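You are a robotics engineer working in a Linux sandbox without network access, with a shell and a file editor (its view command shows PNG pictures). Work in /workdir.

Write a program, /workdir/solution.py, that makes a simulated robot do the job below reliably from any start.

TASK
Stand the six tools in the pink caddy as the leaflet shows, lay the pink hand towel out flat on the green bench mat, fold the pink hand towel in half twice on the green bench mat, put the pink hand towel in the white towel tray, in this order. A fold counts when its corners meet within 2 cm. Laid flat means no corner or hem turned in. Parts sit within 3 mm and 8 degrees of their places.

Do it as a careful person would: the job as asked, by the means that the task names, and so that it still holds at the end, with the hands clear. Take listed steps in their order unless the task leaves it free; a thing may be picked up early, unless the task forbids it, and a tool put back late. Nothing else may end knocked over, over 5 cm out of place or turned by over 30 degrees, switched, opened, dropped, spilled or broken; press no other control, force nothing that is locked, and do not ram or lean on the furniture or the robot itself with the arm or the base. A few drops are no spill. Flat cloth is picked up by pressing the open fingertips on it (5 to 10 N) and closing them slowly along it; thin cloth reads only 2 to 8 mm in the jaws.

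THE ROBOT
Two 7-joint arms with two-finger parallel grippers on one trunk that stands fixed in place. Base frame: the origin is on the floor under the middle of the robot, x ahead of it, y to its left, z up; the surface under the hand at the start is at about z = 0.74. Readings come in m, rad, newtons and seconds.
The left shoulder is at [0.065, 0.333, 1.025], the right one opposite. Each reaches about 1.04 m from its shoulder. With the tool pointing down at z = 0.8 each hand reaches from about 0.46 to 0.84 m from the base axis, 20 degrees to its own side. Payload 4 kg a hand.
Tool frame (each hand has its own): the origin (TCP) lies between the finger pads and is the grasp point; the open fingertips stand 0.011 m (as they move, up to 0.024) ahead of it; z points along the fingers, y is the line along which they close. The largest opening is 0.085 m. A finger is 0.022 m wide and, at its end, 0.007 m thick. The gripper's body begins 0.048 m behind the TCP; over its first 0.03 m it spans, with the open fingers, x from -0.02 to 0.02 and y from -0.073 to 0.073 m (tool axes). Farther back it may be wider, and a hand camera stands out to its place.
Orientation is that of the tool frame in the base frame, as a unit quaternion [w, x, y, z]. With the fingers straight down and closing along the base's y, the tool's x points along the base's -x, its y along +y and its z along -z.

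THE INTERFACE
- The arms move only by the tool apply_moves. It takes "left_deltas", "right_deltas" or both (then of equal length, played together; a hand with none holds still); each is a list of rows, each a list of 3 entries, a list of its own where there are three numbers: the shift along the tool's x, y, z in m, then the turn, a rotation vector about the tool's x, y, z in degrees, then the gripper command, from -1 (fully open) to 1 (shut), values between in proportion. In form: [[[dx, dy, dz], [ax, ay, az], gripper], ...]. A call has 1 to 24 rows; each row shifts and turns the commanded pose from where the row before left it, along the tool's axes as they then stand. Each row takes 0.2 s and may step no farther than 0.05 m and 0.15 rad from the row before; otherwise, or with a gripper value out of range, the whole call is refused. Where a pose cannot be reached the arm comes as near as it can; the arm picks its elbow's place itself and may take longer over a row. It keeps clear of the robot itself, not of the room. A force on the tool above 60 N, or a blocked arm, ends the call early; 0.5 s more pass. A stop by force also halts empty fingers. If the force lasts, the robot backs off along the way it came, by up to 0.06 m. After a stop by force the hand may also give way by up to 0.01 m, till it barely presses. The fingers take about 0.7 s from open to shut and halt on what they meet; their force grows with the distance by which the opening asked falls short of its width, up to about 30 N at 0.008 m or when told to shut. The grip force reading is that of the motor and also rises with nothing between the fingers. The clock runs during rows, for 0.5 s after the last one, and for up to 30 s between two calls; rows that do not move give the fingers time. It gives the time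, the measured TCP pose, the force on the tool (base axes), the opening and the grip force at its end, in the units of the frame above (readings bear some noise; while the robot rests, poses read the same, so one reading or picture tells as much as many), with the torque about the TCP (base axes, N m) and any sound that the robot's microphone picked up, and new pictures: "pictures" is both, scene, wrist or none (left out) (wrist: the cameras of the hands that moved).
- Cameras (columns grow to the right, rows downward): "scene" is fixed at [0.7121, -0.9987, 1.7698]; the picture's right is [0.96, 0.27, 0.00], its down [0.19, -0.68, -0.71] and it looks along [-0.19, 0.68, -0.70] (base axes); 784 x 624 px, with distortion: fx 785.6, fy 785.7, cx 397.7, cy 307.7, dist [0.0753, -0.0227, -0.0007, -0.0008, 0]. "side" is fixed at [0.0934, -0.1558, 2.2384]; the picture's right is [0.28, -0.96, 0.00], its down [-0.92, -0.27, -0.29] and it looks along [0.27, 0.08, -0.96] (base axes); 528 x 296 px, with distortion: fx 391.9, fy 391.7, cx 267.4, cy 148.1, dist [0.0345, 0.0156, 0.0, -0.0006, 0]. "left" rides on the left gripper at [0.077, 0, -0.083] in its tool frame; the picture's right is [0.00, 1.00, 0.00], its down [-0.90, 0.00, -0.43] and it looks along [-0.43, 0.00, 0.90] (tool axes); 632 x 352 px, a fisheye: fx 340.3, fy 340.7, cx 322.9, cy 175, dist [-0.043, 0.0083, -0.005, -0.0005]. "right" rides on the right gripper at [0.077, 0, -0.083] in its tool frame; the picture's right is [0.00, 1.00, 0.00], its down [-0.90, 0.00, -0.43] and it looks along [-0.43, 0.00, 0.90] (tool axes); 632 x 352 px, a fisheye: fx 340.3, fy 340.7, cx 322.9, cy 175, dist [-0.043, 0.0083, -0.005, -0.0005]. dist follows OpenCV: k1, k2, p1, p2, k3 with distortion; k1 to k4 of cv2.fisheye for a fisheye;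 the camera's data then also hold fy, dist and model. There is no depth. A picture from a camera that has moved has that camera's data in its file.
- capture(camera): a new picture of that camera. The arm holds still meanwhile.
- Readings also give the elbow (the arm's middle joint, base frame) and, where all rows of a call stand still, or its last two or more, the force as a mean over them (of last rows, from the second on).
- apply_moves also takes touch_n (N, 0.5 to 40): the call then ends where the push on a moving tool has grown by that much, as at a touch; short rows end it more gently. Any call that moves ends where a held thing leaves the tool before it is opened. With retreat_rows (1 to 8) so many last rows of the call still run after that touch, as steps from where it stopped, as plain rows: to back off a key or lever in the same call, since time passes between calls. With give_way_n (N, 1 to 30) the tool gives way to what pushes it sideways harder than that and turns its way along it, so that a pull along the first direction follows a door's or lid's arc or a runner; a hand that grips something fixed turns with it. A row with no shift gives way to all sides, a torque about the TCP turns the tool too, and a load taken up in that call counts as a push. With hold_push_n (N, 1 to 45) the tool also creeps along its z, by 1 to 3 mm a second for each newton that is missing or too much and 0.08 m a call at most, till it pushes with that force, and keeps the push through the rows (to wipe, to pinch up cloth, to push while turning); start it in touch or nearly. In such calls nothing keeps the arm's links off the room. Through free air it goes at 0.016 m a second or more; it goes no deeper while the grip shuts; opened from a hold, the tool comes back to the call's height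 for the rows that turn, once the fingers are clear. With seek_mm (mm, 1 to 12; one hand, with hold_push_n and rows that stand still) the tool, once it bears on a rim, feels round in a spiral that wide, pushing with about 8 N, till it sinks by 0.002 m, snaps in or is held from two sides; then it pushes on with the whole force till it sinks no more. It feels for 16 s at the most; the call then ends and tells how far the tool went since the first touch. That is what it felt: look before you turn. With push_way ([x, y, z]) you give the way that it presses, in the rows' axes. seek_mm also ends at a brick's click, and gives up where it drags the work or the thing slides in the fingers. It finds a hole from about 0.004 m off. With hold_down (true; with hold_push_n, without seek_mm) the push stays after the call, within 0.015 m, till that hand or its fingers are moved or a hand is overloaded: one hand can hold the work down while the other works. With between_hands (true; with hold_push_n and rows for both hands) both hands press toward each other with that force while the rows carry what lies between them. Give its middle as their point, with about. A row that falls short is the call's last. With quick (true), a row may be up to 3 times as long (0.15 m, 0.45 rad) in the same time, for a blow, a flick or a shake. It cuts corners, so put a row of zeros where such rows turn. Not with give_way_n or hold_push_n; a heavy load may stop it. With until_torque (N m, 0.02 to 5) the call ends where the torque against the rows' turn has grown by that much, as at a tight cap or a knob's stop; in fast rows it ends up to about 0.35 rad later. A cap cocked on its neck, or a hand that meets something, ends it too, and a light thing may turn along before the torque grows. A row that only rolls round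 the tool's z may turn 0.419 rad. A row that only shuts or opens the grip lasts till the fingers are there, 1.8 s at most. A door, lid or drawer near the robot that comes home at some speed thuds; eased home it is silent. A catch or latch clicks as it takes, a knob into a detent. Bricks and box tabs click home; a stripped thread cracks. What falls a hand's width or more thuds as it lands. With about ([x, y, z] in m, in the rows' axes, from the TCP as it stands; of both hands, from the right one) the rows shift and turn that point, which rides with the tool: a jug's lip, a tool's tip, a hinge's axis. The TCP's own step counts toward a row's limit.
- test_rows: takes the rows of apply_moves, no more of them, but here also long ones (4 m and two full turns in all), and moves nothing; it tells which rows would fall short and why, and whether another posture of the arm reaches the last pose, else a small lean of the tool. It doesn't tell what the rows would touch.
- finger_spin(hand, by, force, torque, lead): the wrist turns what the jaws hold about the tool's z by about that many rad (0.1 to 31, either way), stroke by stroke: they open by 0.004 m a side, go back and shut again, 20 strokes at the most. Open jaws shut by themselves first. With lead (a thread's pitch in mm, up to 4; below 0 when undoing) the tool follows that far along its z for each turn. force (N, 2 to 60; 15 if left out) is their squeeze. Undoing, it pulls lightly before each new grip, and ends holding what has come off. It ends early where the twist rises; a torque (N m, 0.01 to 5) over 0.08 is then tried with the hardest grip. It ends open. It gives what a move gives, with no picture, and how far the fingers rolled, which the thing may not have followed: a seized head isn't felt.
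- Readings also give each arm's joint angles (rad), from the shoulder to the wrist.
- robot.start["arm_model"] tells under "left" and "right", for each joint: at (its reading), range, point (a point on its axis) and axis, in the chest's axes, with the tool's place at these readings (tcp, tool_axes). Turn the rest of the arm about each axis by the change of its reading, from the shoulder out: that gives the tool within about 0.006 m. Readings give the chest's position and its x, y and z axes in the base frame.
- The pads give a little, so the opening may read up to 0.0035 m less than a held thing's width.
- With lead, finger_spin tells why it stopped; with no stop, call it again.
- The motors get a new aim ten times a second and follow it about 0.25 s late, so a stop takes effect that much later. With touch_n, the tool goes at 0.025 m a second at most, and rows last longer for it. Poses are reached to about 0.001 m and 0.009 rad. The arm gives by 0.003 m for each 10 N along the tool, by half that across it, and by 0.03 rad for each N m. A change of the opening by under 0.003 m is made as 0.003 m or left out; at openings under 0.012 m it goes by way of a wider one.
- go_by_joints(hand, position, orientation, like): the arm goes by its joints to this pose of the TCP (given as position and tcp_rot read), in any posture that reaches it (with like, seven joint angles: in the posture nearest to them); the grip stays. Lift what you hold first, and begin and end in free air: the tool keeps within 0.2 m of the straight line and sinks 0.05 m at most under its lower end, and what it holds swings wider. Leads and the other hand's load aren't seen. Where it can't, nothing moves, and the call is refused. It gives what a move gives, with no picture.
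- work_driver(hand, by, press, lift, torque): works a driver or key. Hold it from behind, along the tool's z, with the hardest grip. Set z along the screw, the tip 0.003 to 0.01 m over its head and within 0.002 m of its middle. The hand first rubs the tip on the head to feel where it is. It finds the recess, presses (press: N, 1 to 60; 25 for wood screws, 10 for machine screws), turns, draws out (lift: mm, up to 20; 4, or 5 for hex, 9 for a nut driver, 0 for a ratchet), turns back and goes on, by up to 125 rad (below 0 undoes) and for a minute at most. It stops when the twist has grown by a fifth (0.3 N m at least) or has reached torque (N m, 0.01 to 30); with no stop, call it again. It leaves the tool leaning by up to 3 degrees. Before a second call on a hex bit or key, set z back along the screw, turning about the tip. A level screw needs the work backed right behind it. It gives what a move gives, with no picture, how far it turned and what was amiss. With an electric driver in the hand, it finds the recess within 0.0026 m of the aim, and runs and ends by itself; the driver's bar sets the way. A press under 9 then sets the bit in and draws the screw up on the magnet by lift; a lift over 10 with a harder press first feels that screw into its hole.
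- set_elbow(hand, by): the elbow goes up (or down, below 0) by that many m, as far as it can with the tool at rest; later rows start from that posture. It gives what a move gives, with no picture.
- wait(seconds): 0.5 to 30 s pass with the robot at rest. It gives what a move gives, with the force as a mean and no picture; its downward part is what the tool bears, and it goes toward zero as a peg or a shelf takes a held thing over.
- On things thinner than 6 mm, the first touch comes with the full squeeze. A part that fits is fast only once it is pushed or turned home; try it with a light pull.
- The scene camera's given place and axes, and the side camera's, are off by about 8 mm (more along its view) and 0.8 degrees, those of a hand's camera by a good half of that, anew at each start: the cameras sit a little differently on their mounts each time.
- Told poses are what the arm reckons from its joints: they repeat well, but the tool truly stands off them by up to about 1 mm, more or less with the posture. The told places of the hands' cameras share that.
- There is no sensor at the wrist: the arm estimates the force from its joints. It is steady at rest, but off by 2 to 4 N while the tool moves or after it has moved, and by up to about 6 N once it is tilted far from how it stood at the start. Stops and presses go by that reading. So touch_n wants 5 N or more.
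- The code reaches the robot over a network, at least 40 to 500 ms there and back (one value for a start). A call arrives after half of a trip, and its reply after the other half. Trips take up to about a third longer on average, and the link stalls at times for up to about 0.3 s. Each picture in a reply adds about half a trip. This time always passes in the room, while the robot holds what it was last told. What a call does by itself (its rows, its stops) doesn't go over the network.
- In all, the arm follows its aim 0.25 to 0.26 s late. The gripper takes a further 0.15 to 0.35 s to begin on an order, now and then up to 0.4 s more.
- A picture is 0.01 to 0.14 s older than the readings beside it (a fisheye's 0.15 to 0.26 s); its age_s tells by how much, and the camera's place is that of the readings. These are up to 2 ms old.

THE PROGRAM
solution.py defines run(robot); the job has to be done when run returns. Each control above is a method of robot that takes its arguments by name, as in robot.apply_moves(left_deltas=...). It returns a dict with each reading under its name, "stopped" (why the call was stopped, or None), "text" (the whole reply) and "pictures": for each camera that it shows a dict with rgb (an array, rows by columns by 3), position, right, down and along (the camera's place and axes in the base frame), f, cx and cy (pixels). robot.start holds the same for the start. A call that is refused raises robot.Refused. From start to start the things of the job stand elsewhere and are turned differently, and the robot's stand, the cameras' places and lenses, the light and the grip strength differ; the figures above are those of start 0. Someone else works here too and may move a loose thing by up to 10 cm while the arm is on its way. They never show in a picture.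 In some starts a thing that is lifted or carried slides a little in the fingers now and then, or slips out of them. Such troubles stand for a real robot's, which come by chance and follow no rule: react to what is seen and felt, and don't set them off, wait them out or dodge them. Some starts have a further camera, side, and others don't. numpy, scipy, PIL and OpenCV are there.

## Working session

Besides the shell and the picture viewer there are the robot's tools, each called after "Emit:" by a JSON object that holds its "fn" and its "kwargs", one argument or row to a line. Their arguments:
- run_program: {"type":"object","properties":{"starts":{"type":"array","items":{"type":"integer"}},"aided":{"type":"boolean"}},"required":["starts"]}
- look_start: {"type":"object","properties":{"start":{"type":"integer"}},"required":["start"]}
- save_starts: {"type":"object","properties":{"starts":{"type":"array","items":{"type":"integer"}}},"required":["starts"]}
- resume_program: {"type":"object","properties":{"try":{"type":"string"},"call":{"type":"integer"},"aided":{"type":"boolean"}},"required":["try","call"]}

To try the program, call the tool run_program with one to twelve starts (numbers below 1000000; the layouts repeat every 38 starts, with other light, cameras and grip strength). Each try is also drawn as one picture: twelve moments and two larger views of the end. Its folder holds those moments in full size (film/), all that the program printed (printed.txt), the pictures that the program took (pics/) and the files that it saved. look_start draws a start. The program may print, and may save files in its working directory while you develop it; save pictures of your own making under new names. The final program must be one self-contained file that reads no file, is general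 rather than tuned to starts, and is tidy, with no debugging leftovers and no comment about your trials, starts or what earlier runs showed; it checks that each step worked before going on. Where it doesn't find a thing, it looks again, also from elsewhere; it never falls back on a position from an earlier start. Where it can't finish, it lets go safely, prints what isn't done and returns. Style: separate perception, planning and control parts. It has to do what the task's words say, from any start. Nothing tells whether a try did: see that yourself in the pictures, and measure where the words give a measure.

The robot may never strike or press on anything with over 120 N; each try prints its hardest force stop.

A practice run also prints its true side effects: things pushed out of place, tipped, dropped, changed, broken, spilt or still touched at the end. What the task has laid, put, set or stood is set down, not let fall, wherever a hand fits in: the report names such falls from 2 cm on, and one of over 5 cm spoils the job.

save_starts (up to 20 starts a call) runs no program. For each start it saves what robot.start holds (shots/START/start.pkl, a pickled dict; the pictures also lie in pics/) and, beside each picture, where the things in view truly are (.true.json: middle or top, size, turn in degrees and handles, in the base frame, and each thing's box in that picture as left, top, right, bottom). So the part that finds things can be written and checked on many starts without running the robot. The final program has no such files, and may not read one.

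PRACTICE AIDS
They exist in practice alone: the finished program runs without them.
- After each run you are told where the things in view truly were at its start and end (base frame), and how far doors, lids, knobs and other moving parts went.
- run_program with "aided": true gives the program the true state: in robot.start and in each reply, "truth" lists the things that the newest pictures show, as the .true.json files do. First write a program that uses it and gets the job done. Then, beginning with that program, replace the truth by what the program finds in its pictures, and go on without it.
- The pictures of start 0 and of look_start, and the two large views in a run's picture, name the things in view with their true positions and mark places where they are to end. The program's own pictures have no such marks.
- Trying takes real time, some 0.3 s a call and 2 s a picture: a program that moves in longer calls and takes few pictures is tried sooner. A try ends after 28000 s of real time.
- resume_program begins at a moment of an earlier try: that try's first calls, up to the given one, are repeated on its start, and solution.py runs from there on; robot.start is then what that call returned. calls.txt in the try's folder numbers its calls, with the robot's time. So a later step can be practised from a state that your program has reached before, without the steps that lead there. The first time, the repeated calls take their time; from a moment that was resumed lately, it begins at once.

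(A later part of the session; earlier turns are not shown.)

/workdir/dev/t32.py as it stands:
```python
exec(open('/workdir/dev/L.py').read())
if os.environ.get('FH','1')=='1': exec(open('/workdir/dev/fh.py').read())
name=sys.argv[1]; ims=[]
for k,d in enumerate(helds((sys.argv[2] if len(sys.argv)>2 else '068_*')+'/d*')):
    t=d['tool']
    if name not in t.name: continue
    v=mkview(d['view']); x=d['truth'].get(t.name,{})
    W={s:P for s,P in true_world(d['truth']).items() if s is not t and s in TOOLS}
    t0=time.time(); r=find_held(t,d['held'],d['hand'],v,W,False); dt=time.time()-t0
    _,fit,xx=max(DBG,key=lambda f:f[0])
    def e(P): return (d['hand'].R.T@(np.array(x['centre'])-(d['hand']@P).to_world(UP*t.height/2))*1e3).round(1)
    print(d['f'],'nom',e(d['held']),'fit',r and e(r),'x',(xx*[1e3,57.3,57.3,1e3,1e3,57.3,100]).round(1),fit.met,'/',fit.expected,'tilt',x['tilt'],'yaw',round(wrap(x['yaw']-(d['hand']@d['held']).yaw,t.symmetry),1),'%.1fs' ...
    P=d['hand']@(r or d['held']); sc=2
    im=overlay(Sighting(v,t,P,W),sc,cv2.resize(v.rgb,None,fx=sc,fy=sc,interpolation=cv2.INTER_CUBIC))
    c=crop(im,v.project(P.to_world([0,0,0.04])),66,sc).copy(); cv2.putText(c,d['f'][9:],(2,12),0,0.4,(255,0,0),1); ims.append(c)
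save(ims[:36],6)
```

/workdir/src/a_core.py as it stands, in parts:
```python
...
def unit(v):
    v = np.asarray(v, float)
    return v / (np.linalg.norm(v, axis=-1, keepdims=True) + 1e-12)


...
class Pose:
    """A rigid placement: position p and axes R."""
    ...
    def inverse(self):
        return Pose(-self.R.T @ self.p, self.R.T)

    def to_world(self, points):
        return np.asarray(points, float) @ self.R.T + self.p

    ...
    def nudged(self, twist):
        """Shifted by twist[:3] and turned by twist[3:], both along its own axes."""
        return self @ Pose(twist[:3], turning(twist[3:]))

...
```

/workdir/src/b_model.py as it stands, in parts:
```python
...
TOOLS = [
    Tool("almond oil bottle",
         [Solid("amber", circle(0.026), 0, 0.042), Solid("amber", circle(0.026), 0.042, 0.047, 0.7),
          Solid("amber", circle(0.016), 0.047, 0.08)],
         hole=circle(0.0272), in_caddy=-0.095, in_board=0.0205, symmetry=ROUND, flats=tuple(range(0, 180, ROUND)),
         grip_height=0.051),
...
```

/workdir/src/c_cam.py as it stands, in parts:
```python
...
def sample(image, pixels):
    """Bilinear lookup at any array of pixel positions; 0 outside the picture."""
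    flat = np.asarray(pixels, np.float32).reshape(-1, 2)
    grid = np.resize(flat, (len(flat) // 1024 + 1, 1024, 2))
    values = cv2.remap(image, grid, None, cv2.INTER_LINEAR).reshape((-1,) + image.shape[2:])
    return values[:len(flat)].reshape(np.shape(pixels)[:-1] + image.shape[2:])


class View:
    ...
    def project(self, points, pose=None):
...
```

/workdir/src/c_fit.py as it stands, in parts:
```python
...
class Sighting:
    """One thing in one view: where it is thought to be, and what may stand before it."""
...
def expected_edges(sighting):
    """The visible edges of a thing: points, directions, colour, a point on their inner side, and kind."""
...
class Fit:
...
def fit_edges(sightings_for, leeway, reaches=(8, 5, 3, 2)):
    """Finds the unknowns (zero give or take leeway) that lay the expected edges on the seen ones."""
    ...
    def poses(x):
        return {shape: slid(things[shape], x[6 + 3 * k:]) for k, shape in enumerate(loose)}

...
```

```bash
cd /workdir; cat > dev/fh.py <<'EOF'
def edge_evidence(sighting, poses, blur, crosswise=False):
    """How much the picture speaks for the sighting's edges, were the thing at each of these poses."""
    view, edges = sighting.view, expected_edges(sighting)
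    points, along = (np.vstack([edge[k] for edge in edges]) for k in (0, 1))
    weight = np.where(np.abs(along[:, 2]) < 0.5, 1.0, 0.0 if crosswise else 0.4)
    points, along, weight = points[weight > 0], along[weight > 0], weight[weight > 0]
    pixels, ahead = (view.project(np.array([pose.to_world(p) for pose in poses])) for p in (points, points + 1e-4 * along))
    tangent = unit(ahead - pixels)
    before, after = (np.mean([sample(view.image, pixels + side * blur * tangent[..., ::-1] * [1, -1] + t * tangent) for t in (-1.5, 0, 1.5)], axis=0)
                     for side in (-1, 1))
    contrast = np.linalg.norm(after - before, axis=-1) / (before + after + 30).mean(axis=-1)
    return ((np.minimum(contrast / SAT, 1) - BASE) * weight * sample(view.usable, pixels)).sum(axis=1)


def find_held(tool, held, hand, view, others, tipped):
    pivot = Pose([0, 0, 0.008])

    def placed(slide, tip, turn, across=0.0, sideways=0.0, roll=0.0):
        swung = pivot.nudged([across, sideways, 0, roll, tip, 0]) @ pivot.inverse()
        return swung @ held.nudged([0, 0, -slide, 0, 0, turn])

    def sighting(x):
        pose = placed(*x[:6])
        squeezed = Pose(pose.p, np.diag([1, 1 - x[6], 1]) @ pose.R)
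        return Sighting(view, tool, hand @ squeezed, others, by_colour=False)

    def doubt(slide, tip):
        return PS * np.sqrt(np.abs(slide) / 0.001) + (PT if tipped else 2*PT) * np.sqrt(np.abs(np.degrees(tip)))

    found = []
    turns = np.radians(np.arange(-24, 30, 12)) if tool.creased else [0.0]
    grid = np.array(list(itertools.product(np.arange(-0.008, 0.03, 0.002), np.radians(np.arange(-20, 21)))))
    for turn in turns:
        start = np.array([0, 0, turn, 0, 0, 0, tool.give])
        score = edge_evidence(sighting(start), [hand @ placed(slide, tip, turn) for slide, tip in grid], 2, True) - doubt(*grid.T)
        starts = {(0.0, 0.0), tuple(grid[np.argmax(np.where(grid[:, 1] == 0, score, -np.inf))]), tuple(grid[score.argmax()])}
        for slide, tip in starts:
          for roll in (-0.05,0,0.05) if tool.creased else (0,):
            start[:2] = slide, tip; start[5]=roll
            leeway = [0.001, 0.005, 0.1 if tool.creased else 0.003, 0.0004, 0.0004, 0.02 if tool.creased else 0.005, tool.give / 4 + 1e-4]
            fit = fit_edges(lambda x: [sighting(start + x)], leeway, (5, 3, 2))
            x = start + fit.values
            seen = sighting(x)
            found.append((edge_evidence(seen, [seen.pose], 1)[0] - doubt(slide, tip), fit, x))
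    global DBG; DBG = found
    _, fit, x = max(found, key=lambda f: f[0])
    return placed(*x[:6]) if fit.share > 0.4 else None
SAT=float(os.environ.get('SAT',0.08)); BASE=float(os.environ.get('BASE',0.4)); PS=float(os.environ.get('PS',1)); PT=float(os.environ.get('PT',1))
for t in TOOLS: t.give = 0.16 if 'block' in t.name else 0.0
EOF
sed -i "s/'%.1fs'%dt)/'%.1fs'%dt,'sc %.1f'%max(f[0] for f in DBG),'alt %.1f'%max([f[0] for f in DBG if abs(f[2][0]-xx[0])>0.004 or abs(f[2][1]-xx[1])>0.04 or abs(wrap(57.3*(f[2][2]-xx[2]),60))>6]+[-99]))/" dev/t32.py
timeout 400 python3 dev/t32.py brush | cut -c10-
```

```text
118/d068 nom [-0.7 -0.5 -0.7] fit [-0.1 -1.2  0. ] x [-0.7 -0.2 -0.6 -0.5  0.9  0.3  0. ] 227 / 261 tilt 0 yaw -0.1 1.3s sc 75.9 alt 45.2
118/d070 nom [-0.5 -0.1 -0.4] fit [-0.2 -0.6  2.4] x [-2.8 -0.1 -0.8 -0.3  0.5 -0.   0. ] 225 / 259 tilt 0 yaw -0.1 1.0s sc 75.0 alt 47.2
119/d065 nom [-1.6  0.1 -0.4] fit [-1.5 -0.3 -0.9] x [ 0.5 -0.1 -0.  -0.   0.4 -0.1 -0. ] 226 / 260 tilt 0 yaw 0.4 1.6s sc 74.2 alt 60.3
119/d067 nom [-1.9  0.3 -0.8] fit [-1.9  0.1  1. ] x [-1.8 -0.  -0.3  0.   0.3  0.2  0. ] 222 / 259 tilt 0 yaw 0.4 1.5s sc 77.1 alt 49.7
121/d077 nom [-0.5 -0.9  0.7] fit [ 0.2 -0.5 -0.9] x [ 1.6 -1.2 -8.7  0.1  0.6  1.6 -0. ] 178 / 201 tilt 1 yaw -7.6 1.1s sc 60.2 alt 44.3
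121/d079 nom [-0.1 -0.6  0.8] fit [-0.2  0.   0.7] x [  0.1  -0.1 -11.6   0.1   0.2   1.3  -0. ] 126 / 200 tilt 1 yaw -7.6 1.1s sc 56.3 alt 50.1
121/d093 nom [-0.5 -2.   0.7] fit [-0.6 -0.4  0.9] x [-0.2 -0.  -6.4  0.1  0.2  3.   0. ] 156 / 203 tilt 4 yaw -7.6 1.1s sc 55.1 alt 45.2
121/d095 nom [-1.1 -1.7  1.3] fit [-0.9 -0.5  1.1] x [ 0.2 -0.1 -7.8 -0.1  0.5  2.6  0. ] 148 / 201 tilt 4 yaw -8.3 1.0s sc 54.9 alt 48.9
121/d109 nom [-1.4 -2.8  1.1] fit [-1.5 -0.9  0.5] x [ 0.6  0.  -5.9  0.1  0.   3.   0. ] 150 / 203 tilt 5 yaw -7.6 1.1s sc 47.3 alt 42.8
121/d111 nom [-1.1 -2.3  1.6] fit [-1.2 -0.6  1. ] x [ 0.6 -0.  -5.6  0.1  0.3  3.   0. ] 162 / 203 tilt 4 yaw -7.7 1.1s sc 54.7 alt 43.7
121/d140 nom [ 1.1  0.4 -1.3] fit [ 2.   0.1 -0.4] x [-1.2 -0.  -2.7 -0.2  0.3 -0.9 -0. ] 104 / 118 tilt 2 yaw -0.3 1.4s sc 35.2 alt 30.8
121/d142 nom [ 1.3  0.5 -1.7] fit [ 1.3 -0.  -1.6] x [-0.1  0.  -2.8  0.   0.5 -1.  -0. ] 100 / 117 tilt 2 yaw -0.3 0.9s sc 39.1 alt 33.0
126/d073 nom [ 0.6 -0.5 -1. ] fit [ 0.4 -0.6 -0. ] x [-1.   0.1 -3.4  0.1 -0.  -0.1 -0. ] 209 / 258 tilt 0 yaw -3.1 1.1s sc 70.3 alt 49.3
126/d075 nom [ 0.6 -0.3 -0.8] fit [ 0.2 -0.5 -0.3] x [-0.5  0.2 -3.4  0.3  0.1 -0.1 -0. ] 221 / 259 tilt 0 yaw -3.1 1.1s sc 68.1 alt 45.3
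127/d089 nom [-2.   0.8 -0.3] fit [-1.8  0.4 -0.1] x [-0.2 -0.1  0.3 -0.1  0.5  0.1 -0. ] 225 / 264 tilt 0 yaw 0.9 1.1s sc 77.8 alt 52.1
127/d091 nom [-2.4  0.1 -0.3] fit [-2.4 -0.1  1.7] x [-2.   0.1  0.3 -0.   0.2  0.1 -0. ] 223 / 263 tilt 0 yaw 0.9 1.5s sc 78.5 alt 51.4
129/d065 nom [ 0.1  0.3 -1.7] fit [ 0.3  0.2 -0.7] x [ -1.   -0.  -31.2  -0.1   0.3   0.4  -0. ] 234 / 263 tilt 0 yaw 28.2 1.6s sc 76.7 alt 43.9
129/d067 nom [ 0.3 -0.6 -0.9] fit [ 0.4 -0.2 -0.6] x [-0.3 -0.1 28.7 -0.1 -0.1  0.5 -0. ] 221 / 266 tilt 0 yaw 28.2 1.0s sc 73.4 alt 47.7
129/d081 nom [-3.   0.4 -0.9] fit [ 0.8  0.7 -1.5] x [  0.9  -5.9 -30.    0.1  -0.    0.4  -0. ] 230 / 261 tilt 5 yaw 29.7 2.3s sc 70.9 alt 42.3
129/d084 nom [-3.2 -0.5 -0.6] fit [-0.9  0.1  2.8] x [ -3.3  -3.2 -28.9  -0.4  -0.2   0.7   0. ] 219 / 262 tilt 2 yaw 29.9 2.1s sc 71.8 alt 60.3
136/d064 nom [ 0.2 -1.9 -0.3] fit [ 0.1 -0.4  0.4] x [-0.7  0.1 24.1  0.  -0.   2.3 -0. ] 173 / 203 tilt 2 yaw 24.4 1.3s sc 63.0 alt 49.4
136/d066 nom [ 0.2 -2.2  0.2] fit [ 0.  -0.9 -0.4] x [ 0.6 -0.  23.6  0.1  0.1  2.1 -0. ] 169 / 204 tilt 3 yaw 24.4 1.3s sc 65.1 alt 48.6
136/d081 nom [-6.8 -5.4 -9.4] fit [-6.6 -5.1 -8.5] x [-0.9 -0.  23.5 -0.2 -0.2  0.2 -0. ] 109 / 201 tilt 13 yaw 22.5 1.2s sc 6.8 alt 6.0
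136/d084 nom [ -6.9  -6.1 -10.3] fit [-11.3  -6.  -10.1] x [ 0.1  7.  17.3  0.  -0.5 -0.5  0. ] 119 / 203 tilt 12 yaw 23.0 2.2s sc 11.0 alt 9.1
137/d082 nom [ 0.7 -0.1 -0.6] fit [-0.1 -0.5 -1.4] x [ 0.8  0.2 -3.8  0.7  0.3 -0.1 -0. ] 231 / 263 tilt 0 yaw -3.5 1.4s sc 66.7 alt 55.5
137/d084 nom [ 1.4  0.4 -0. ] fit [ 0.7 -0.1 -0.8] x [ 0.8  0.1 -3.3  0.7  0.4 -0.2 -0. ] 225 / 263 tilt 0 yaw -3.5 1.8s sc 62.0 alt 61.1
138/d063 nom [-0.7  0.4 -0.4] fit [-0.4  0.5  1.7] x [-2.1 -0.3  1.4 -0.1  0.1  0.3 -0. ] 161 / 202 tilt 0 yaw 1.3 1.7s sc 59.8 alt 46.0
138/d065 nom [-0.8 -0.1 -0.4] fit [-0.9  0.2  2.1] x [-2.5  0.   1.4  0.  -0.1  0.5 -0. ] 154 / 202 tilt 0 yaw 1.3 1.7s sc 47.5 alt 34.9
140/d080 nom [ 0.1 -1.4  1.9] fit [-0.  -0.7  0.9] x [ 1.  -0.1  0.1  0.2  0.   1.2 -0. ] 209 / 260 tilt 1 yaw -0.5 1.8s sc 77.4 alt 48.7
140/d082 nom [ 0.2 -1.5  1.5] fit [ 0.1 -0.5  0.9] x [ 0.6 -0.1  0.1  0.1 -0.2  1.3 -0. ] 214 / 260 tilt 1 yaw -0.4 1.4s sc 76.6 alt 69.8
141/d065 nom [-0.2  0.7  1.9] fit [-0.3  0.4  2.3] x [-0.4 -0.  -0.1  0.  -0.3 -1.1 -0. ] 211 / 261 tilt 1 yaw -0.3 1.2s sc 78.2 alt 44.8
141/d067 nom [0.2 1.2 1.5] fit [ 0.3  0.4 -1. ] x [ 2.5 -0.1 -0.4 -0.1 -0.1 -1.2 -0. ] 232 / 262 tilt 1 yaw -0.3 1.5s sc 76.3 alt 54.0
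```

```bash
cd /workdir; for n in bottle block file stick pen; do timeout 400 python3 dev/t32.py $n | cut -c10- | sed 's/  */ /g'; echo; done
```

```text
117/d029 nom [ 0.5 -0.2 0.2] fit [0.9 0.2 0.5] x [-0.3 -0.2 -0. -0.4 -0.3 0.2 0. ] 25 / 31 tilt 0 yaw -4.8 0.1s sc 19.3 alt -99.0
117/d032 nom [-0.3 0.3 -0.4] fit [-0.1 0.9 0.5] x [-0.8 -0.1 0. -0.4 -0.5 0.2 0. ] 26 / 31 tilt 11 yaw -4.8 0.1s sc 21.0 alt -99.0
117/d037 nom [-0.1 -0.2 0.1] fit [-0.1 0.5 0.1] x [-0. -0. -0. -0. -0.6 0.3 0. ] 27 / 33 tilt 11 yaw -4.5 0.1s sc 21.1 alt -99.0
117/d039 nom [ 0.2 -0.4 0.7] fit [0.2 0.2 0.8] x [-0.1 0. 0. -0. -0.6 0.2 0. ] 27 / 32 tilt 11 yaw -4.5 0.1s sc 21.2 alt -99.0
117/d044 nom [ 0.9 -0.7 -0.4] fit [ 1. -0.1 -0.4] x [-0. -0.1 0. -0.1 -0.5 0.2 0. ] 28 / 31 tilt 11 yaw -4.4 0.1s sc 22.2 alt -99.0
117/d046 nom [-0.1 -0.3 0.2] fit [0. 0.3 0.8] x [-0.6 -0.1 0. -0.2 -0.5 0.2 0. ] 27 / 31 tilt 11 yaw -4.4 0.1s sc 21.1 alt -99.0
118/d030 nom [ 1.3 0.5 -0.2] fit [ 1.8 -0.1 0.3] x [-0.5 -0.1 -0. -0.4 0.5 -0.2 0. ] 65 / 66 tilt 0 yaw -8.3 0.1s sc 26.7 alt -99.0
118/d032 nom [1.4 1.1 0.1] fit [1.6 0.4 0.6] x [-0.5 -0. 0. -0.2 0.6 -0.2 -0. ] 64 / 68 tilt 0 yaw -8.3 0.1s sc 26.5 alt -99.0
119/d028 nom [0.4 0. 0.2] fit [0.9 0. 0.4] x [-0.2 -0.2 -0. -0.4 -0. -0. 0. ] 53 / 70 tilt 0 yaw 2.5 0.1s sc 27.5 alt -99.0
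119/d030 nom [1.3 0.1 0.5] fit [ 1.3 -0.2 1.1] x [-0.6 -0. -0. -0. 0.3 -0.1 -0. ] 66 / 69 tilt 0 yaw 2.5 0.1s sc 29.1 alt -99.0
121/d028 nom [-0.5 -0.8 0.1] fit [-0.1 -0.6 0.2] x [-0.1 -0.2 -0. -0.3 -0.2 0.1 -0. ] 67 / 72 tilt 0 yaw -0.3 0.1s sc 27.8 alt -99.0
121/d030 nom [ 0.4 -0.2 -0.2] fit [ 0.8 -0.2 0.6] x [-0.8 -0.2 -0. -0.3 -0. 0.1 -0. ] 56 / 70 tilt 0 yaw -0.3 0.1s sc 25.7 alt -99.0
126/d026 nom [-0.5 -0. -0.7] fit [-0.2 -0. -0.2] x [-0.5 -0.2 -0. -0.2 0.1 0.1 -0. ] 61 / 71 tilt 0 yaw -1.1 0.1s sc 27.2 alt -99.0
126/d028 nom [-0.7 -0.1 -0.3] fit [-0.7 -0.4 0.4] x [-0.7 -0. -0. -0. 0.3 0. -0. ] 62 / 72 tilt 0 yaw -1.1 0.1s sc 28.5 alt -99.0
127/d028 nom [-0.1 -0.4 -0.3] fit [ 0. -0.8 -0.8] x [ 0.5 -0.1 -0. -0.1 0.3 -0.1 0. ] 63 / 71 tilt 0 yaw -0.1 0.1s sc 29.4 alt -99.0
127/d030 nom [ 0.1 -0.2 -1. ] fit [ 0.1 -1. -0.9] x [-0.1 -0. 0. -0.1 0.7 -0.2 -0. ] 49 / 71 tilt 0 yaw 0.0 0.1s sc 28.0 alt -99.0
129/d028 nom [ 1.8 -0.3 1.8] fit [ 1.5 -0.8 -0.2] x [ 2. 0.1 -0. 0.2 0.5 -0.1 -0. ] 67 / 75 tilt 0 yaw -11.7 0.1s sc 30.9 alt -99.0
129/d030 nom [0.8 0. 2.9] fit [ 1. -0.6 -0.4] x [ 3.2 -0. -0. -0.2 0.5 -0.2 -0. ] 67 / 78 tilt 0 yaw -11.7 0.1s sc 27.8 alt -99.0
136/d028 nom [-0.3 0.1 0.2] fit [ 0.4 -0.5 0.6] x [-0.4 -0.3 -0. -0.5 0.5 -0.2 0. ] 67 / 69 tilt 0 yaw -14.6 0.1s sc 28.6 alt -99.0
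136/d030 nom [-0.7 0.5 0.9] fit [-0. -0. 2.4] x [-1.5 -0.3 -0. -0.6 0.4 -0.2 0. ] 57 / 66 tilt 0 yaw -14.6 0.1s sc 26.1 alt 4.8
137/d045 nom [ 1. -0.3 0.7] fit [ 1.2 -0.8 0.8] x [-0.1 -0.1 0. -0.1 0.4 -0.1 0. ] 63 / 114 tilt 1 yaw 7.4 0.1s sc 33.2 alt -99.0
137/d047 nom [ 0.5 -0.6 1.1] fit [ 1.1 -0.7 0.8] x [-0.1 -1. 0. -0.1 0.1 -0. 0. ] 65 / 114 tilt 1 yaw 7.4 0.1s sc 36.5 alt -99.0
138/d026 nom [-0.4 -0.4 -0.3] fit [ 0. -0.9 -0.2] x [-0.1 -0.2 -0. -0.4 0.5 -0.2 0. ] 50 / 69 tilt 0 yaw -3.0 0.1s sc 25.0 alt -99.0
138/d028 nom [-0.2 -0.2 -0.3] fit [-0.1 -0.5 -0.1] x [-0.2 -0. -0. -0.1 0.3 -0.1 -0. ] 58 / 70 tilt 0 yaw -3.5 0.1s sc 28.2 alt -99.0
140/d030 nom [0.6 0.3 0.1] fit [1.1 0.2 0.2] x [-0.1 -0.2 -0. -0.4 0.1 0. 0. ] 62 / 70 tilt 1 yaw -13.3 0.1s sc 32.0 alt -99.0
140/d032 nom [ 0.1 -0.5 -0.5] fit [ 0.6 -0.6 0.1] x [-0.6 -0.2 -0. -0.4 0.1 -0. 0. ] 46 / 70 tilt 1 yaw -13.3 0.1s sc 27.8 alt 10.2
141/d028 nom [ 0.3 0.3 -0.2] fit [ 0.9 -0.2 -0. ] x [-0.3 -0.3 -0. -0.5 0.4 -0.2 0. ] 85 / 88 tilt 0 yaw 1.4 0.1s sc 31.0 alt -99.0
141/d030 nom [ 0.3 0.4 -0.7] fit [ 0.9 0.3 -0.1] x [-0.6 -0.2 -0. -0.4 0.1 -0. 0. ] 66 / 88 tilt 0 yaw 1.4 0.1s sc 33.6 alt -99.0

118/d049 nom [ 0.3 -0.5 -0.6] fit [ 0.3 -0.3 0.6] x [-1.2 0.1 0. -0.1 -0.2 0.1 21.4] 72 / 72 tilt 0 yaw -0.3 0.1s sc 25.6 alt -99.0
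118/d051 nom [ 0.2 -0.2 -0.5] fit [ 0.6 -0.5 -0.9] x [ 0.4 -0.3 0. -0.3 0.2 -0. 15.4] 59 / 74 tilt 0 yaw -0.3 0.1s sc 21.4 alt -99.0
119/d047 nom [-1.2 -0.2 -0.4] fit [-0.7 -0.3 0.7] x [-1.1 -0.2 -0. -0.4 0.2 -0. 18.5] 75 / 75 tilt 0 yaw 0.5 0.1s sc 26.3 alt -99.0
119/d049 nom [-1.2 -0.8 -0.1] fit [-0.6 -0.9 1.1] x [-1.2 -0.2 0. -0.5 0.1 0. 18.3] 58 / 73 tilt 0 yaw 0.6 0.1s sc 26.3 alt -99.0
121/d047 nom [-0.2 -0.2 0.2] fit [ 0.5 -0.6 0.9] x [-0.7 -0.4 -0. -0.6 0.4 -0. 20.9] 72 / 73 tilt 0 yaw -0.5 0.1s sc 26.1 alt -99.0
121/d049 nom [ 0.1 -0.6 -0.2] fit [ 0.4 -0.7 0.7] x [-0.9 -0.1 -0. -0.3 0.1 0. 20.5] 67 / 74 tilt 0 yaw -0.4 0.1s sc 26.2 alt -99.0
126/d045 nom [ 1. -0.8 -0.1] fit [ 1.5 -0.8 -0.5] x [ 0.4 -0.3 -0. -0.3 -0. 0. 19. ] 76 / 76 tilt 1 yaw -0.3 0.1s sc 26.2 alt -99.0
126/d047 nom [ 1.1 -0.5 -0.4] fit [ 1.5 -0.2 -0.2] x [-0.2 -0.2 -0. -0.3 -0.3 -0. 18.7] 70 / 76 tilt 0 yaw -0.1 0.1s sc 26.4 alt -99.0
127/d046 nom [-1. 1.5 1.5] fit [-0.4 1.3 1.2] x [ 0.3 -0.4 -0. -0.5 0.2 -0.1 20.9] 74 / 74 tilt 0 yaw -0.2 0.1s sc 25.8 alt -99.0
127/d048 nom [-0.5 0.1 -0.7] fit [-0. 0.3 0.6] x [-1.3 -0.2 0. -0.5 -0.2 0.1 19.6] 65 / 72 tilt 0 yaw -0.2 0.1s sc 25.3 alt -99.0
129/d047 nom [ 1.3 -0.2 -0.4] fit [ 1.4 -0.7 0.3] x [-0.7 -0. -0. -0.2 0.5 -0.2 19.1] 74 / 74 tilt 0 yaw 0.1 0.1s sc 26.1 alt -99.0
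129/d049 nom [0.8 0.2 0.1] fit [ 0.8 -0. 0.9] x [-0.8 0. -0. -0. 0.2 -0.1 8.3] 60 / 73 tilt 0 yaw 0.6 0.1s sc 22.7 alt -99.0
136/d046 nom [-0.4 0.4 -0.4] fit [-0.1 -0.3 0.6] x [-1. -0.1 -0. -0.3 0.7 -0.1 16.2] 74 / 74 tilt 0 yaw 0.4 0.1s sc 26.3 alt -99.0
136/d048 nom [-0.6 0.1 3.1] fit [-0.7 -0.6 1.4] x [ 1.7 -0. -0. 0.2 0.6 -0.1 16.2] 77 / 77 tilt 0 yaw 0.4 0.1s sc 27.0 alt -99.0
137/d064 nom [ 0.3 -0.3 -0.5] fit [ 1. -0.9 0.4] x [-0.9 -0.4 -0. -0.6 0.6 -0. 17.4] 73 / 73 tilt 1 yaw -0.1 0.1s sc 26.1 alt -99.0
137/d066 nom [ 0.4 0. -0.3] fit [ 1.2 -0.3 1.3] x [-1.6 -0.3 -0. -0.6 0.3 -0. 16.9] 62 / 72 tilt 0 yaw -0.1 0.1s sc 25.9 alt -99.0
138/d045 nom [ 1.1 0.1 -0.2] fit [1.2 0.6 0.4] x [-0.5 0.1 0. 0. -0.5 0.1 18.9] 78 / 79 tilt 0 yaw 0.4 0.1s sc 27.2 alt -99.0
138/d047 nom [0.2 0.3 0.5] fit [0.1 0.7 0.7] x [-0.2 0.1 0. 0. -0.4 0. 18.9] 72 / 76 tilt 0 yaw 0.4 0.1s sc 25.4 alt -99.0
140/d049 nom [-0.5 0.5 -0.1] fit [ 0.2 -0.3 0.2] x [-0.2 -0.4 -0. -0.5 0.7 -0.1 21.4] 75 / 75 tilt 0 yaw 0.8 0.1s sc 26.3 alt -99.0
140/d051 nom [-0.3 0.2 0. ] fit [0.3 0.1 0.5] x [-0.5 -0.3 -0. -0.4 0.1 -0. 13.7] 62 / 74 tilt 0 yaw 0.2 0.1s sc 20.8 alt -99.0
141/d047 nom [ 0.5 0.1 -0.3] fit [0.9 0.2 0.2] x [-0.5 -0.2 0. -0.3 -0.1 0. 19.7] 74 / 74 tilt 0 yaw 0.3 0.1s sc 25.7 alt -99.0
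141/d049 nom [-0. 0.1 -0.5] fit [0.1 0.4 0.2] x [-0.7 0. 0. -0.1 -0.3 0.1 19.4] 69 / 74 tilt 0 yaw 0.6 0.1s sc 26.0 alt -99.0

118/d096 nom [-1.7 0.9 -0.8] fit [-1.4 -0.1 -0.3] x [-0.5 -0. -0. -0.2 0.9 -0.1 0. ] 63 / 73 tilt 0 yaw 0.1 0.1s sc 22.9 alt -99.0
118/d098 nom [-0.7 0.3 -0.5] fit [-0.7 -0.6 -0.4] x [-0.1 -0. 0. -0.1 0.8 -0.3 -0. ] 57 / 63 tilt 0 yaw 0.1 0.1s sc 18.4 alt -99.0
119/d091 nom [-3.1 -0. -0.8] fit [-3.1 -0.2 -0.9] x [ 0.1 -0. -0. -0. 0.1 0. 0. ] 68 / 73 tilt 0 yaw 0.1 0.1s sc 22.2 alt -99.0
119/d093 nom [-3.4 -0.5 -0.8] fit [-3.3 -0.4 -0.6] x [-0.2 -0. -0. -0. -0.1 0.1 -0. ] 51 / 53 tilt 0 yaw -0.4 0.1s sc 16.5 alt -99.0
121/d158 nom [-0.2 -0.7 -1.5] fit [-0.2 -0.4 -1.4] x [-0.2 0. -0. -0. -0.3 -0.1 -0. ] 65 / 68 tilt 0 yaw -0.3 0.1s sc 20.9 alt -99.0
121/d160 nom [-0.7 -0. -0.2] fit [-1.2 -0.5 -0.4] x [ 0.1 1. -0. -0. 0.4 -0.1 0. ] 60 / 70 tilt 0 yaw -0.3 0.1s sc 20.9 alt -99.0
126/d099 nom [ 1.2 -1. -0.6] fit [ 1.4 -0.6 -0.4] x [-0.2 -0.1 0. -0.2 -0.4 0.1 0. ] 63 / 67 tilt 0 yaw -0.4 0.1s sc 23.0 alt -99.0
126/d101 nom [ 1.2 -0.8 -0.3] fit [ 1.2 -0.6 -0.4] x [ 0.1 0. -0. 0.1 -0.1 0.2 -0. ] 46 / 52 tilt 0 yaw -0.3 0.1s sc 16.2 alt -99.0
127/d117 nom [-2.9 -0.8 -0.5] fit [-3. -1.6 -0.9] x [ 0.4 0. -0. 0. 0.8 -0. 0. ] 57 / 74 tilt 0 yaw 0.0 0.1s sc 21.7 alt -99.0
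127/d119 nom [-1.6 -0.9 -0.7] fit [-1.6 -1.8 -0.9] x [ 0.2 -0. -0. -0. 0.9 0. 0. ] 54 / 60 tilt 0 yaw 0.1 0.1s sc 17.1 alt -99.0
129/d110 nom [ 0. -0.2 -0.8] fit [ 0.2 0.3 -0.6] x [-0.2 -0.1 0. -0.1 -0.6 -0.2 0. ] 79 / 84 tilt 1 yaw 0.3 0.1s sc 29.3 alt -99.0
129/d112 nom [-0. -0.8 0.8] fit [-0. -0. 0.8] x [ 0. -0. 0. -0. -0.8 -0.2 -0. ] 72 / 74 tilt 0 yaw 0.3 0.1s sc 26.2 alt -99.0
137/d108 nom [-1.3 -0.1 -0.2] fit [-1.3 -0.4 -0.1] x [-0. -0. 0. -0. 0.5 0.3 0. ] 79 / 82 tilt 0 yaw -0.0 0.1s sc 27.1 alt -99.0
137/d110 nom [-1.1 0.1 0.2] fit [-1.1 -0.3 0.3] x [-0.1 -0. -0. -0. 0.3 -0.4 -0. ] 57 / 70 tilt 0 yaw -0.0 0.1s sc 18.1 alt -99.0
138/d091 nom [-0.6 0.4 -0.6] fit [-0.5 -0.3 0. ] x [-0.6 0. -0. -0.1 0.7 -0.1 0. ] 82 / 84 tilt 0 yaw -0.4 0.1s sc 27.9 alt -99.0
138/d093 nom [-0.5 0.4 -0.1] fit [-0.5 -0.2 -0.4] x [ 0.3 -0. 0. 0. 0.6 0.1 0. ] 61 / 66 tilt 0 yaw -0.4 0.1s sc 21.2 alt -99.0
140/d140 nom [-0.1 0.2 -0.2] fit [ 0.1 -0.4 -0. ] x [-0.2 -0.1 -0. -0.1 0.6 -0. 0. ] 70 / 74 tilt 1 yaw -0.2 0.1s sc 25.4 alt -99.0
140/d142 nom [ 0.1 0.6 -0.6] fit [ 0.3 -0.2 -0.3] x [-0.3 -0. -0. -0.1 0.7 -0.2 0. ] 56 / 60 tilt 1 yaw -0.2 0.1s sc 21.1 alt -99.0
141/d093 nom [-2.6 -1. 0.9] fit [-2.8 -0.7 0.6] x [ 0.3 0.1 -0. 0.1 -0.2 0. 0. ] 56 / 71 tilt 0 yaw 0.5 0.1s sc 23.4 alt -99.0
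141/d095 nom [-2.5 0.1 0.5] fit [-2.5 0.1 0.4] x [ 0.1 0. 0. 0. -0.1 -0.1 -0. ] 53 / 59 tilt 0 yaw 0.5 0.1s sc 19.4 alt -99.0

118/d115 nom [ 0.3 0.4 -0.4] fit [0.5 0.1 0.4] x [-0.8 -0. 0. -0.2 0.3 -0.1 -0. ] 37 / 49 tilt 1 yaw 0.1 0.1s sc 24.1 alt -99.0
118/d117 nom [ 0.9 0.5 -0.7] fit [ 1.2 -0.3 0.1] x [-0.8 -0.1 -0. -0.3 0.8 -0.2 0. ] 40 / 50 tilt 1 yaw 0.1 0.1s sc 24.8 alt -99.0
119/d109 nom [-0.8 -0.5 -0.1] fit [-0.6 -0.5 0.2] x [-0.3 -0.1 0. -0.2 -0.1 -0.1 -0. ] 44 / 50 tilt 1 yaw 0.4 0.1s sc 24.3 alt -99.0
119/d111 nom [-1.3 -0.3 -0.1] fit [-1. -0.5 0.8] x [-0.9 -0.1 0. -0.2 0.1 -0.1 -0. ] 40 / 49 tilt 0 yaw -0.2 0.1s sc 22.8 alt -99.0
121/d176 nom [ 0.6 -0.1 -0.2] fit [0.7 0.2 0.2] x [-0.4 -0.1 0. -0.1 -0.3 0.2 -0. ] 40 / 49 tilt 1 yaw -0.4 0.1s sc 25.3 alt -99.0
121/d178 nom [ 0.2 -0.8 0.1] fit [ 0.2 -0.2 0.4] x [-0.3 0. 0. 0. -0.5 0.2 -0. ] 38 / 51 tilt 1 yaw -0.4 0.1s sc 22.8 alt -99.0
126/d117 nom [-0.8 0.7 -1.6] fit [-0.6 -0.1 -0.8] x [-0.8 -0.1 -0. -0.2 0.8 -0.3 -0. ] 41 / 52 tilt 0 yaw -0.2 0.1s sc 25.4 alt -99.0
126/d119 nom [-1.4 -0.2 -0.2] fit [-1.3 -0.4 -0.4] x [ 0.2 -0.1 0. -0.1 0.2 -0.1 0. ] 40 / 53 tilt 0 yaw -0.2 0.1s sc 24.8 alt -99.0
127/d136 nom [-0.6 -0.6 -0.5] fit [-0.4 -1.2 0.2] x [-0.7 -0.1 -0. -0.2 0.4 -0.2 0. ] 46 / 51 tilt 1 yaw 0.0 0.1s sc 22.5 alt -99.0
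127/d138 nom [ 0.3 -1.4 0.5] fit [ 0.4 -1.5 0.5] x [-0. -0.1 -0. -0.1 0.1 -0. 0. ] 33 / 50 tilt 1 yaw 0.0 0.1s sc 23.4 alt -99.0
129/d128 nom [ 0. -0.1 -0.3] fit [ 0.1 -0.1 -0.3] x [ 0. -0. 0. -0.1 0. 0.1 -0. ] 35 / 51 tilt 0 yaw 0.3 0.1s sc 24.4 alt -99.0
129/d130 nom [ 0.1 -0.3 0.4] fit [0.1 0.1 0. ] x [ 0.4 -0. 0. 0. -0.3 0.1 -0. ] 33 / 52 tilt 0 yaw 0.2 0.1s sc 24.8 alt -99.0
137/d126 nom [ 1.4 0.3 -0.1] fit [ 1. 0.2 -1.6] x [1.5 0.1 0. 0.4 0.1 0.1 0. ] 44 / 56 tilt 1 yaw -0.4 0.1s sc 23.4 alt -99.0
137/d128 nom [ 1.1 -0.2 0.2] fit [ 0.7 0.1 -0.6] x [ 0.8 0.1 0. 0.4 -0.3 0.2 -0. ] 37 / 52 tilt 1 yaw -0.4 0.1s sc 19.3 alt -99.0
138/d109 nom [ 0.8 0.5 -0.1] fit [ 0.6 0.6 -0.3] x [ 0.2 0. -0. 0.1 -0.1 0.1 -0. ] 57 / 60 tilt 1 yaw 0.3 0.1s sc 26.2 alt -99.0
138/d111 nom [ 1. -0.1 -0.8] fit [ 1. 0.1 -0.9] x [ 0.1 -0. 0. -0.1 -0.2 0.1 0. ] 46 / 58 tilt 1 yaw 0.2 0.1s sc 25.3 alt -99.0
140/d158 nom [ 0.9 -0.2 0.1] fit [0.9 0.3 0. ] x [ 0.1 -0. 0. 0. -0.4 0.2 -0. ] 49 / 52 tilt 1 yaw -0.5 0.1s sc 25.4 alt -99.0
140/d160 nom [ 0.4 -0.2 -0.2] fit [ 0.5 -0.3 -0.1] x [-0.1 -0.1 0. -0.1 0.1 -0. -0. ] 47 / 51 tilt 1 yaw -0.5 0.1s sc 24.4 alt -99.0
141/d112 nom [-0.7 -0.3 -1.1] fit [-0.4 -0.5 -0.4] x [-0.7 -0. 0. -0.2 0.2 -0.1 -0. ] 47 / 51 tilt 0 yaw -0.7 0.1s sc 23.8 alt -99.0
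141/d114 nom [ 0.5 -0.5 -0.1] fit [ 0.4 -0.7 -0.7] x [ 0.6 0. 0. 0.1 0.2 -0.1 -0. ] 45 / 52 tilt 0 yaw -0.7 0.1s sc 25.2 alt -99.0

118/d133 nom [ 0.6 0.7 -0.5] fit [ 0.2 0.4 -0.4] x [-0.1 0.3 -0. 0.3 0.3 -0.1 -0. ] 58 / 76 tilt 0 yaw 0.8 0.1s sc 27.3 alt -99.0
118/d135 nom [0.3 1.4 0.2] fit [-0.2 1.1 0.4] x [-0.2 0.4 -0. 0.4 0.3 0. -0. ] 59 / 76 tilt 0 yaw 0.8 0.1s sc 27.2 alt -99.0
119/d141 nom [ 2.9 0.8 -0.3] fit [ 2.5 0.4 -0.4] x [ 0.1 0.3 -0. 0.3 0.3 -0.1 -0. ] 48 / 70 tilt 1 yaw 0.2 0.1s sc 25.9 alt -99.0
119/d143 nom [1.9 0.8 0.8] fit [1.2 0.4 0.6] x [ 0.2 0.4 -0. 0.5 0.4 -0. -0. ] 62 / 70 tilt 1 yaw 0.2 0.1s sc 24.9 alt -99.0
121/d223 nom [-0.7 -2. -0.2] fit [-0.7 -2.2 0.6] x [-0.8 0.1 -0. -0. 0.1 -0.1 -0. ] 54 / 71 tilt 1 yaw 0.5 0.1s sc 24.3 alt -99.0
121/d225 nom [ 0.2 -2.6 0.2] fit [ 0.2 -2.6 0.1] x [ 0.1 0.1 -0. 0. -0. -0.1 0. ] 48 / 72 tilt 1 yaw 0.5 0.1s sc 23.3 alt -99.0
126/d135 nom [ 0.1 -3.5 -0.5] fit [ 0.4 -3.1 2.7] x [-3.2 0. 0. -0.3 -0.3 -0.1 0. ] 57 / 61 tilt 1 yaw -0.3 0.1s sc 19.7 alt -99.0
126/d137 nom [ 0.5 -2.8 -0. ] fit [ 0.3 -3.1 2.5] x [-2.5 0.2 -0. 0.1 0.3 -0.2 -0. ] 58 / 60 tilt 1 yaw -0.3 0.1s sc 19.0 alt -99.0
127/d154 nom [ 0.6 -0.2 -0.6] fit [ 0.3 -0.3 -1.4] x [ 0.8 0.2 -0. 0.3 0.1 -0.1 -0. ] 54 / 73 tilt 1 yaw -0.1 0.1s sc 24.5 alt -99.0
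127/d156 nom [ 0.7 -0.4 -0.5] fit [ 0.3 -0.6 -1.8] x [ 1.3 0.2 -0. 0.3 0.2 0. -0. ] 48 / 73 tilt 1 yaw -0.1 0.1s sc 23.9 alt -99.0
129/d146 nom [ 2. -2.7 -0.3] fit [ 1.5 -2.7 -1.2] x [ 0.9 0.3 -0. 0.5 -0.1 -0.1 -0. ] 62 / 76 tilt 1 yaw -0.2 0.1s sc 23.3 alt -99.0
129/d148 nom [ 1.8 -2.3 -0.2] fit [ 1.6 -1.9 -1.5] x [ 1.2 0. 0. 0.2 -0.2 0.4 0. ] 45 / 76 tilt 1 yaw -0.2 0.1s sc 19.8 alt -99.0
137/d144 nom [ 0.5 0.8 -0.2] fit [-0. 0.6 -1.3] x [ 1.1 0.2 -0. 0.4 0.2 -0. -0. ] 42 / 75 tilt 0 yaw 0.1 0.1s sc 25.9 alt -99.0
137/d146 nom [ 1.2 0.4 -0.1] fit [ 0.5 0.3 -0.9] x [ 0.8 0.4 -0. 0.6 0. -0. -0. ] 52 / 74 tilt 0 yaw 0.5 0.1s sc 24.6 alt -99.0
138/d127 nom [ 3. -0.1 -0.2] fit [ 2.5 -0. -0.1] x [-0.1 0.3 0. 0.4 -0. 0.3 -0. ] 67 / 75 tilt 0 yaw -0.5 0.1s sc 25.8 alt -99.0
138/d129 nom [ 3. -0. 0.6] fit [2.8 0. 0.1] x [ 0.5 0. 0. 0.2 -0. 0. -0. ] 43 / 59 tilt 0 yaw -0.5 0.1s sc 19.1 alt -99.0
140/d176 nom [ 2.7 -0.3 -0.5] fit [ 2.4 -0.7 -0.7] x [ 0.1 0.3 0. 0.3 0.4 -0. -0. ] 64 / 69 tilt 1 yaw 0.4 0.1s sc 26.5 alt -99.0
140/d178 nom [ 0.9 -0.9 0.8] fit [ 0.9 -1.3 1.8] x [-1. 0.1 0. -0.1 0.4 -0.2 -0. ] 48 / 50 tilt 1 yaw -0.1 0.1s sc 17.7 alt -99.0
141/d130 nom [ 3.2 1.1 -0.5] fit [ 2.8 0.7 -0.2] x [-0.3 0.2 -0. 0.3 0.5 0.2 -0. ] 47 / 70 tilt 0 yaw 0.1 0.1s sc 24.5 alt -99.0
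141/d132 nom [3. 0.5 0.2] fit [ 2.6 0.2 -0.2] x [ 0.4 0.2 -0. 0.3 0.3 0.1 -0. ] 55 / 71 tilt 0 yaw 0.1 0.1s sc 23.0 alt -99.0
141/d137 nom [4.1 0.9 0.2] fit [3.9 0.5 0.7] x [-0.5 0.2 -0. 0.1 0.3 -0.2 -0. ] 49 / 69 tilt 1 yaw -0.4 0.1s sc 24.8 alt -99.0
141/d139 nom [ 3.8 1. -0.3] fit [ 3.4 0.7 -0.8] x [ 0.5 0.2 -0. 0.3 0.2 -0.2 -0. ] 60 / 70 tilt 1 yaw -0.4 0.1s sc 24.4 alt -99.0
141/d144 nom [3.5 1. 0.1] fit [ 3.4 0.6 -0.6] x [ 0.7 -0.1 -0. 0.1 0.2 -0.3 -0. ] 66 / 71 tilt 1 yaw 0.1 0.1s sc 23.9 alt -99.0
141/d146 nom [ 3.3 1.3 -0.1] fit [ 3.3 1. -0.6] x [ 0.5 -0.1 -0. 0. 0.2 -0.3 -0. ] 60 / 70 tilt 1 yaw 0.1 0.1s sc 23.7 alt -99.0
```

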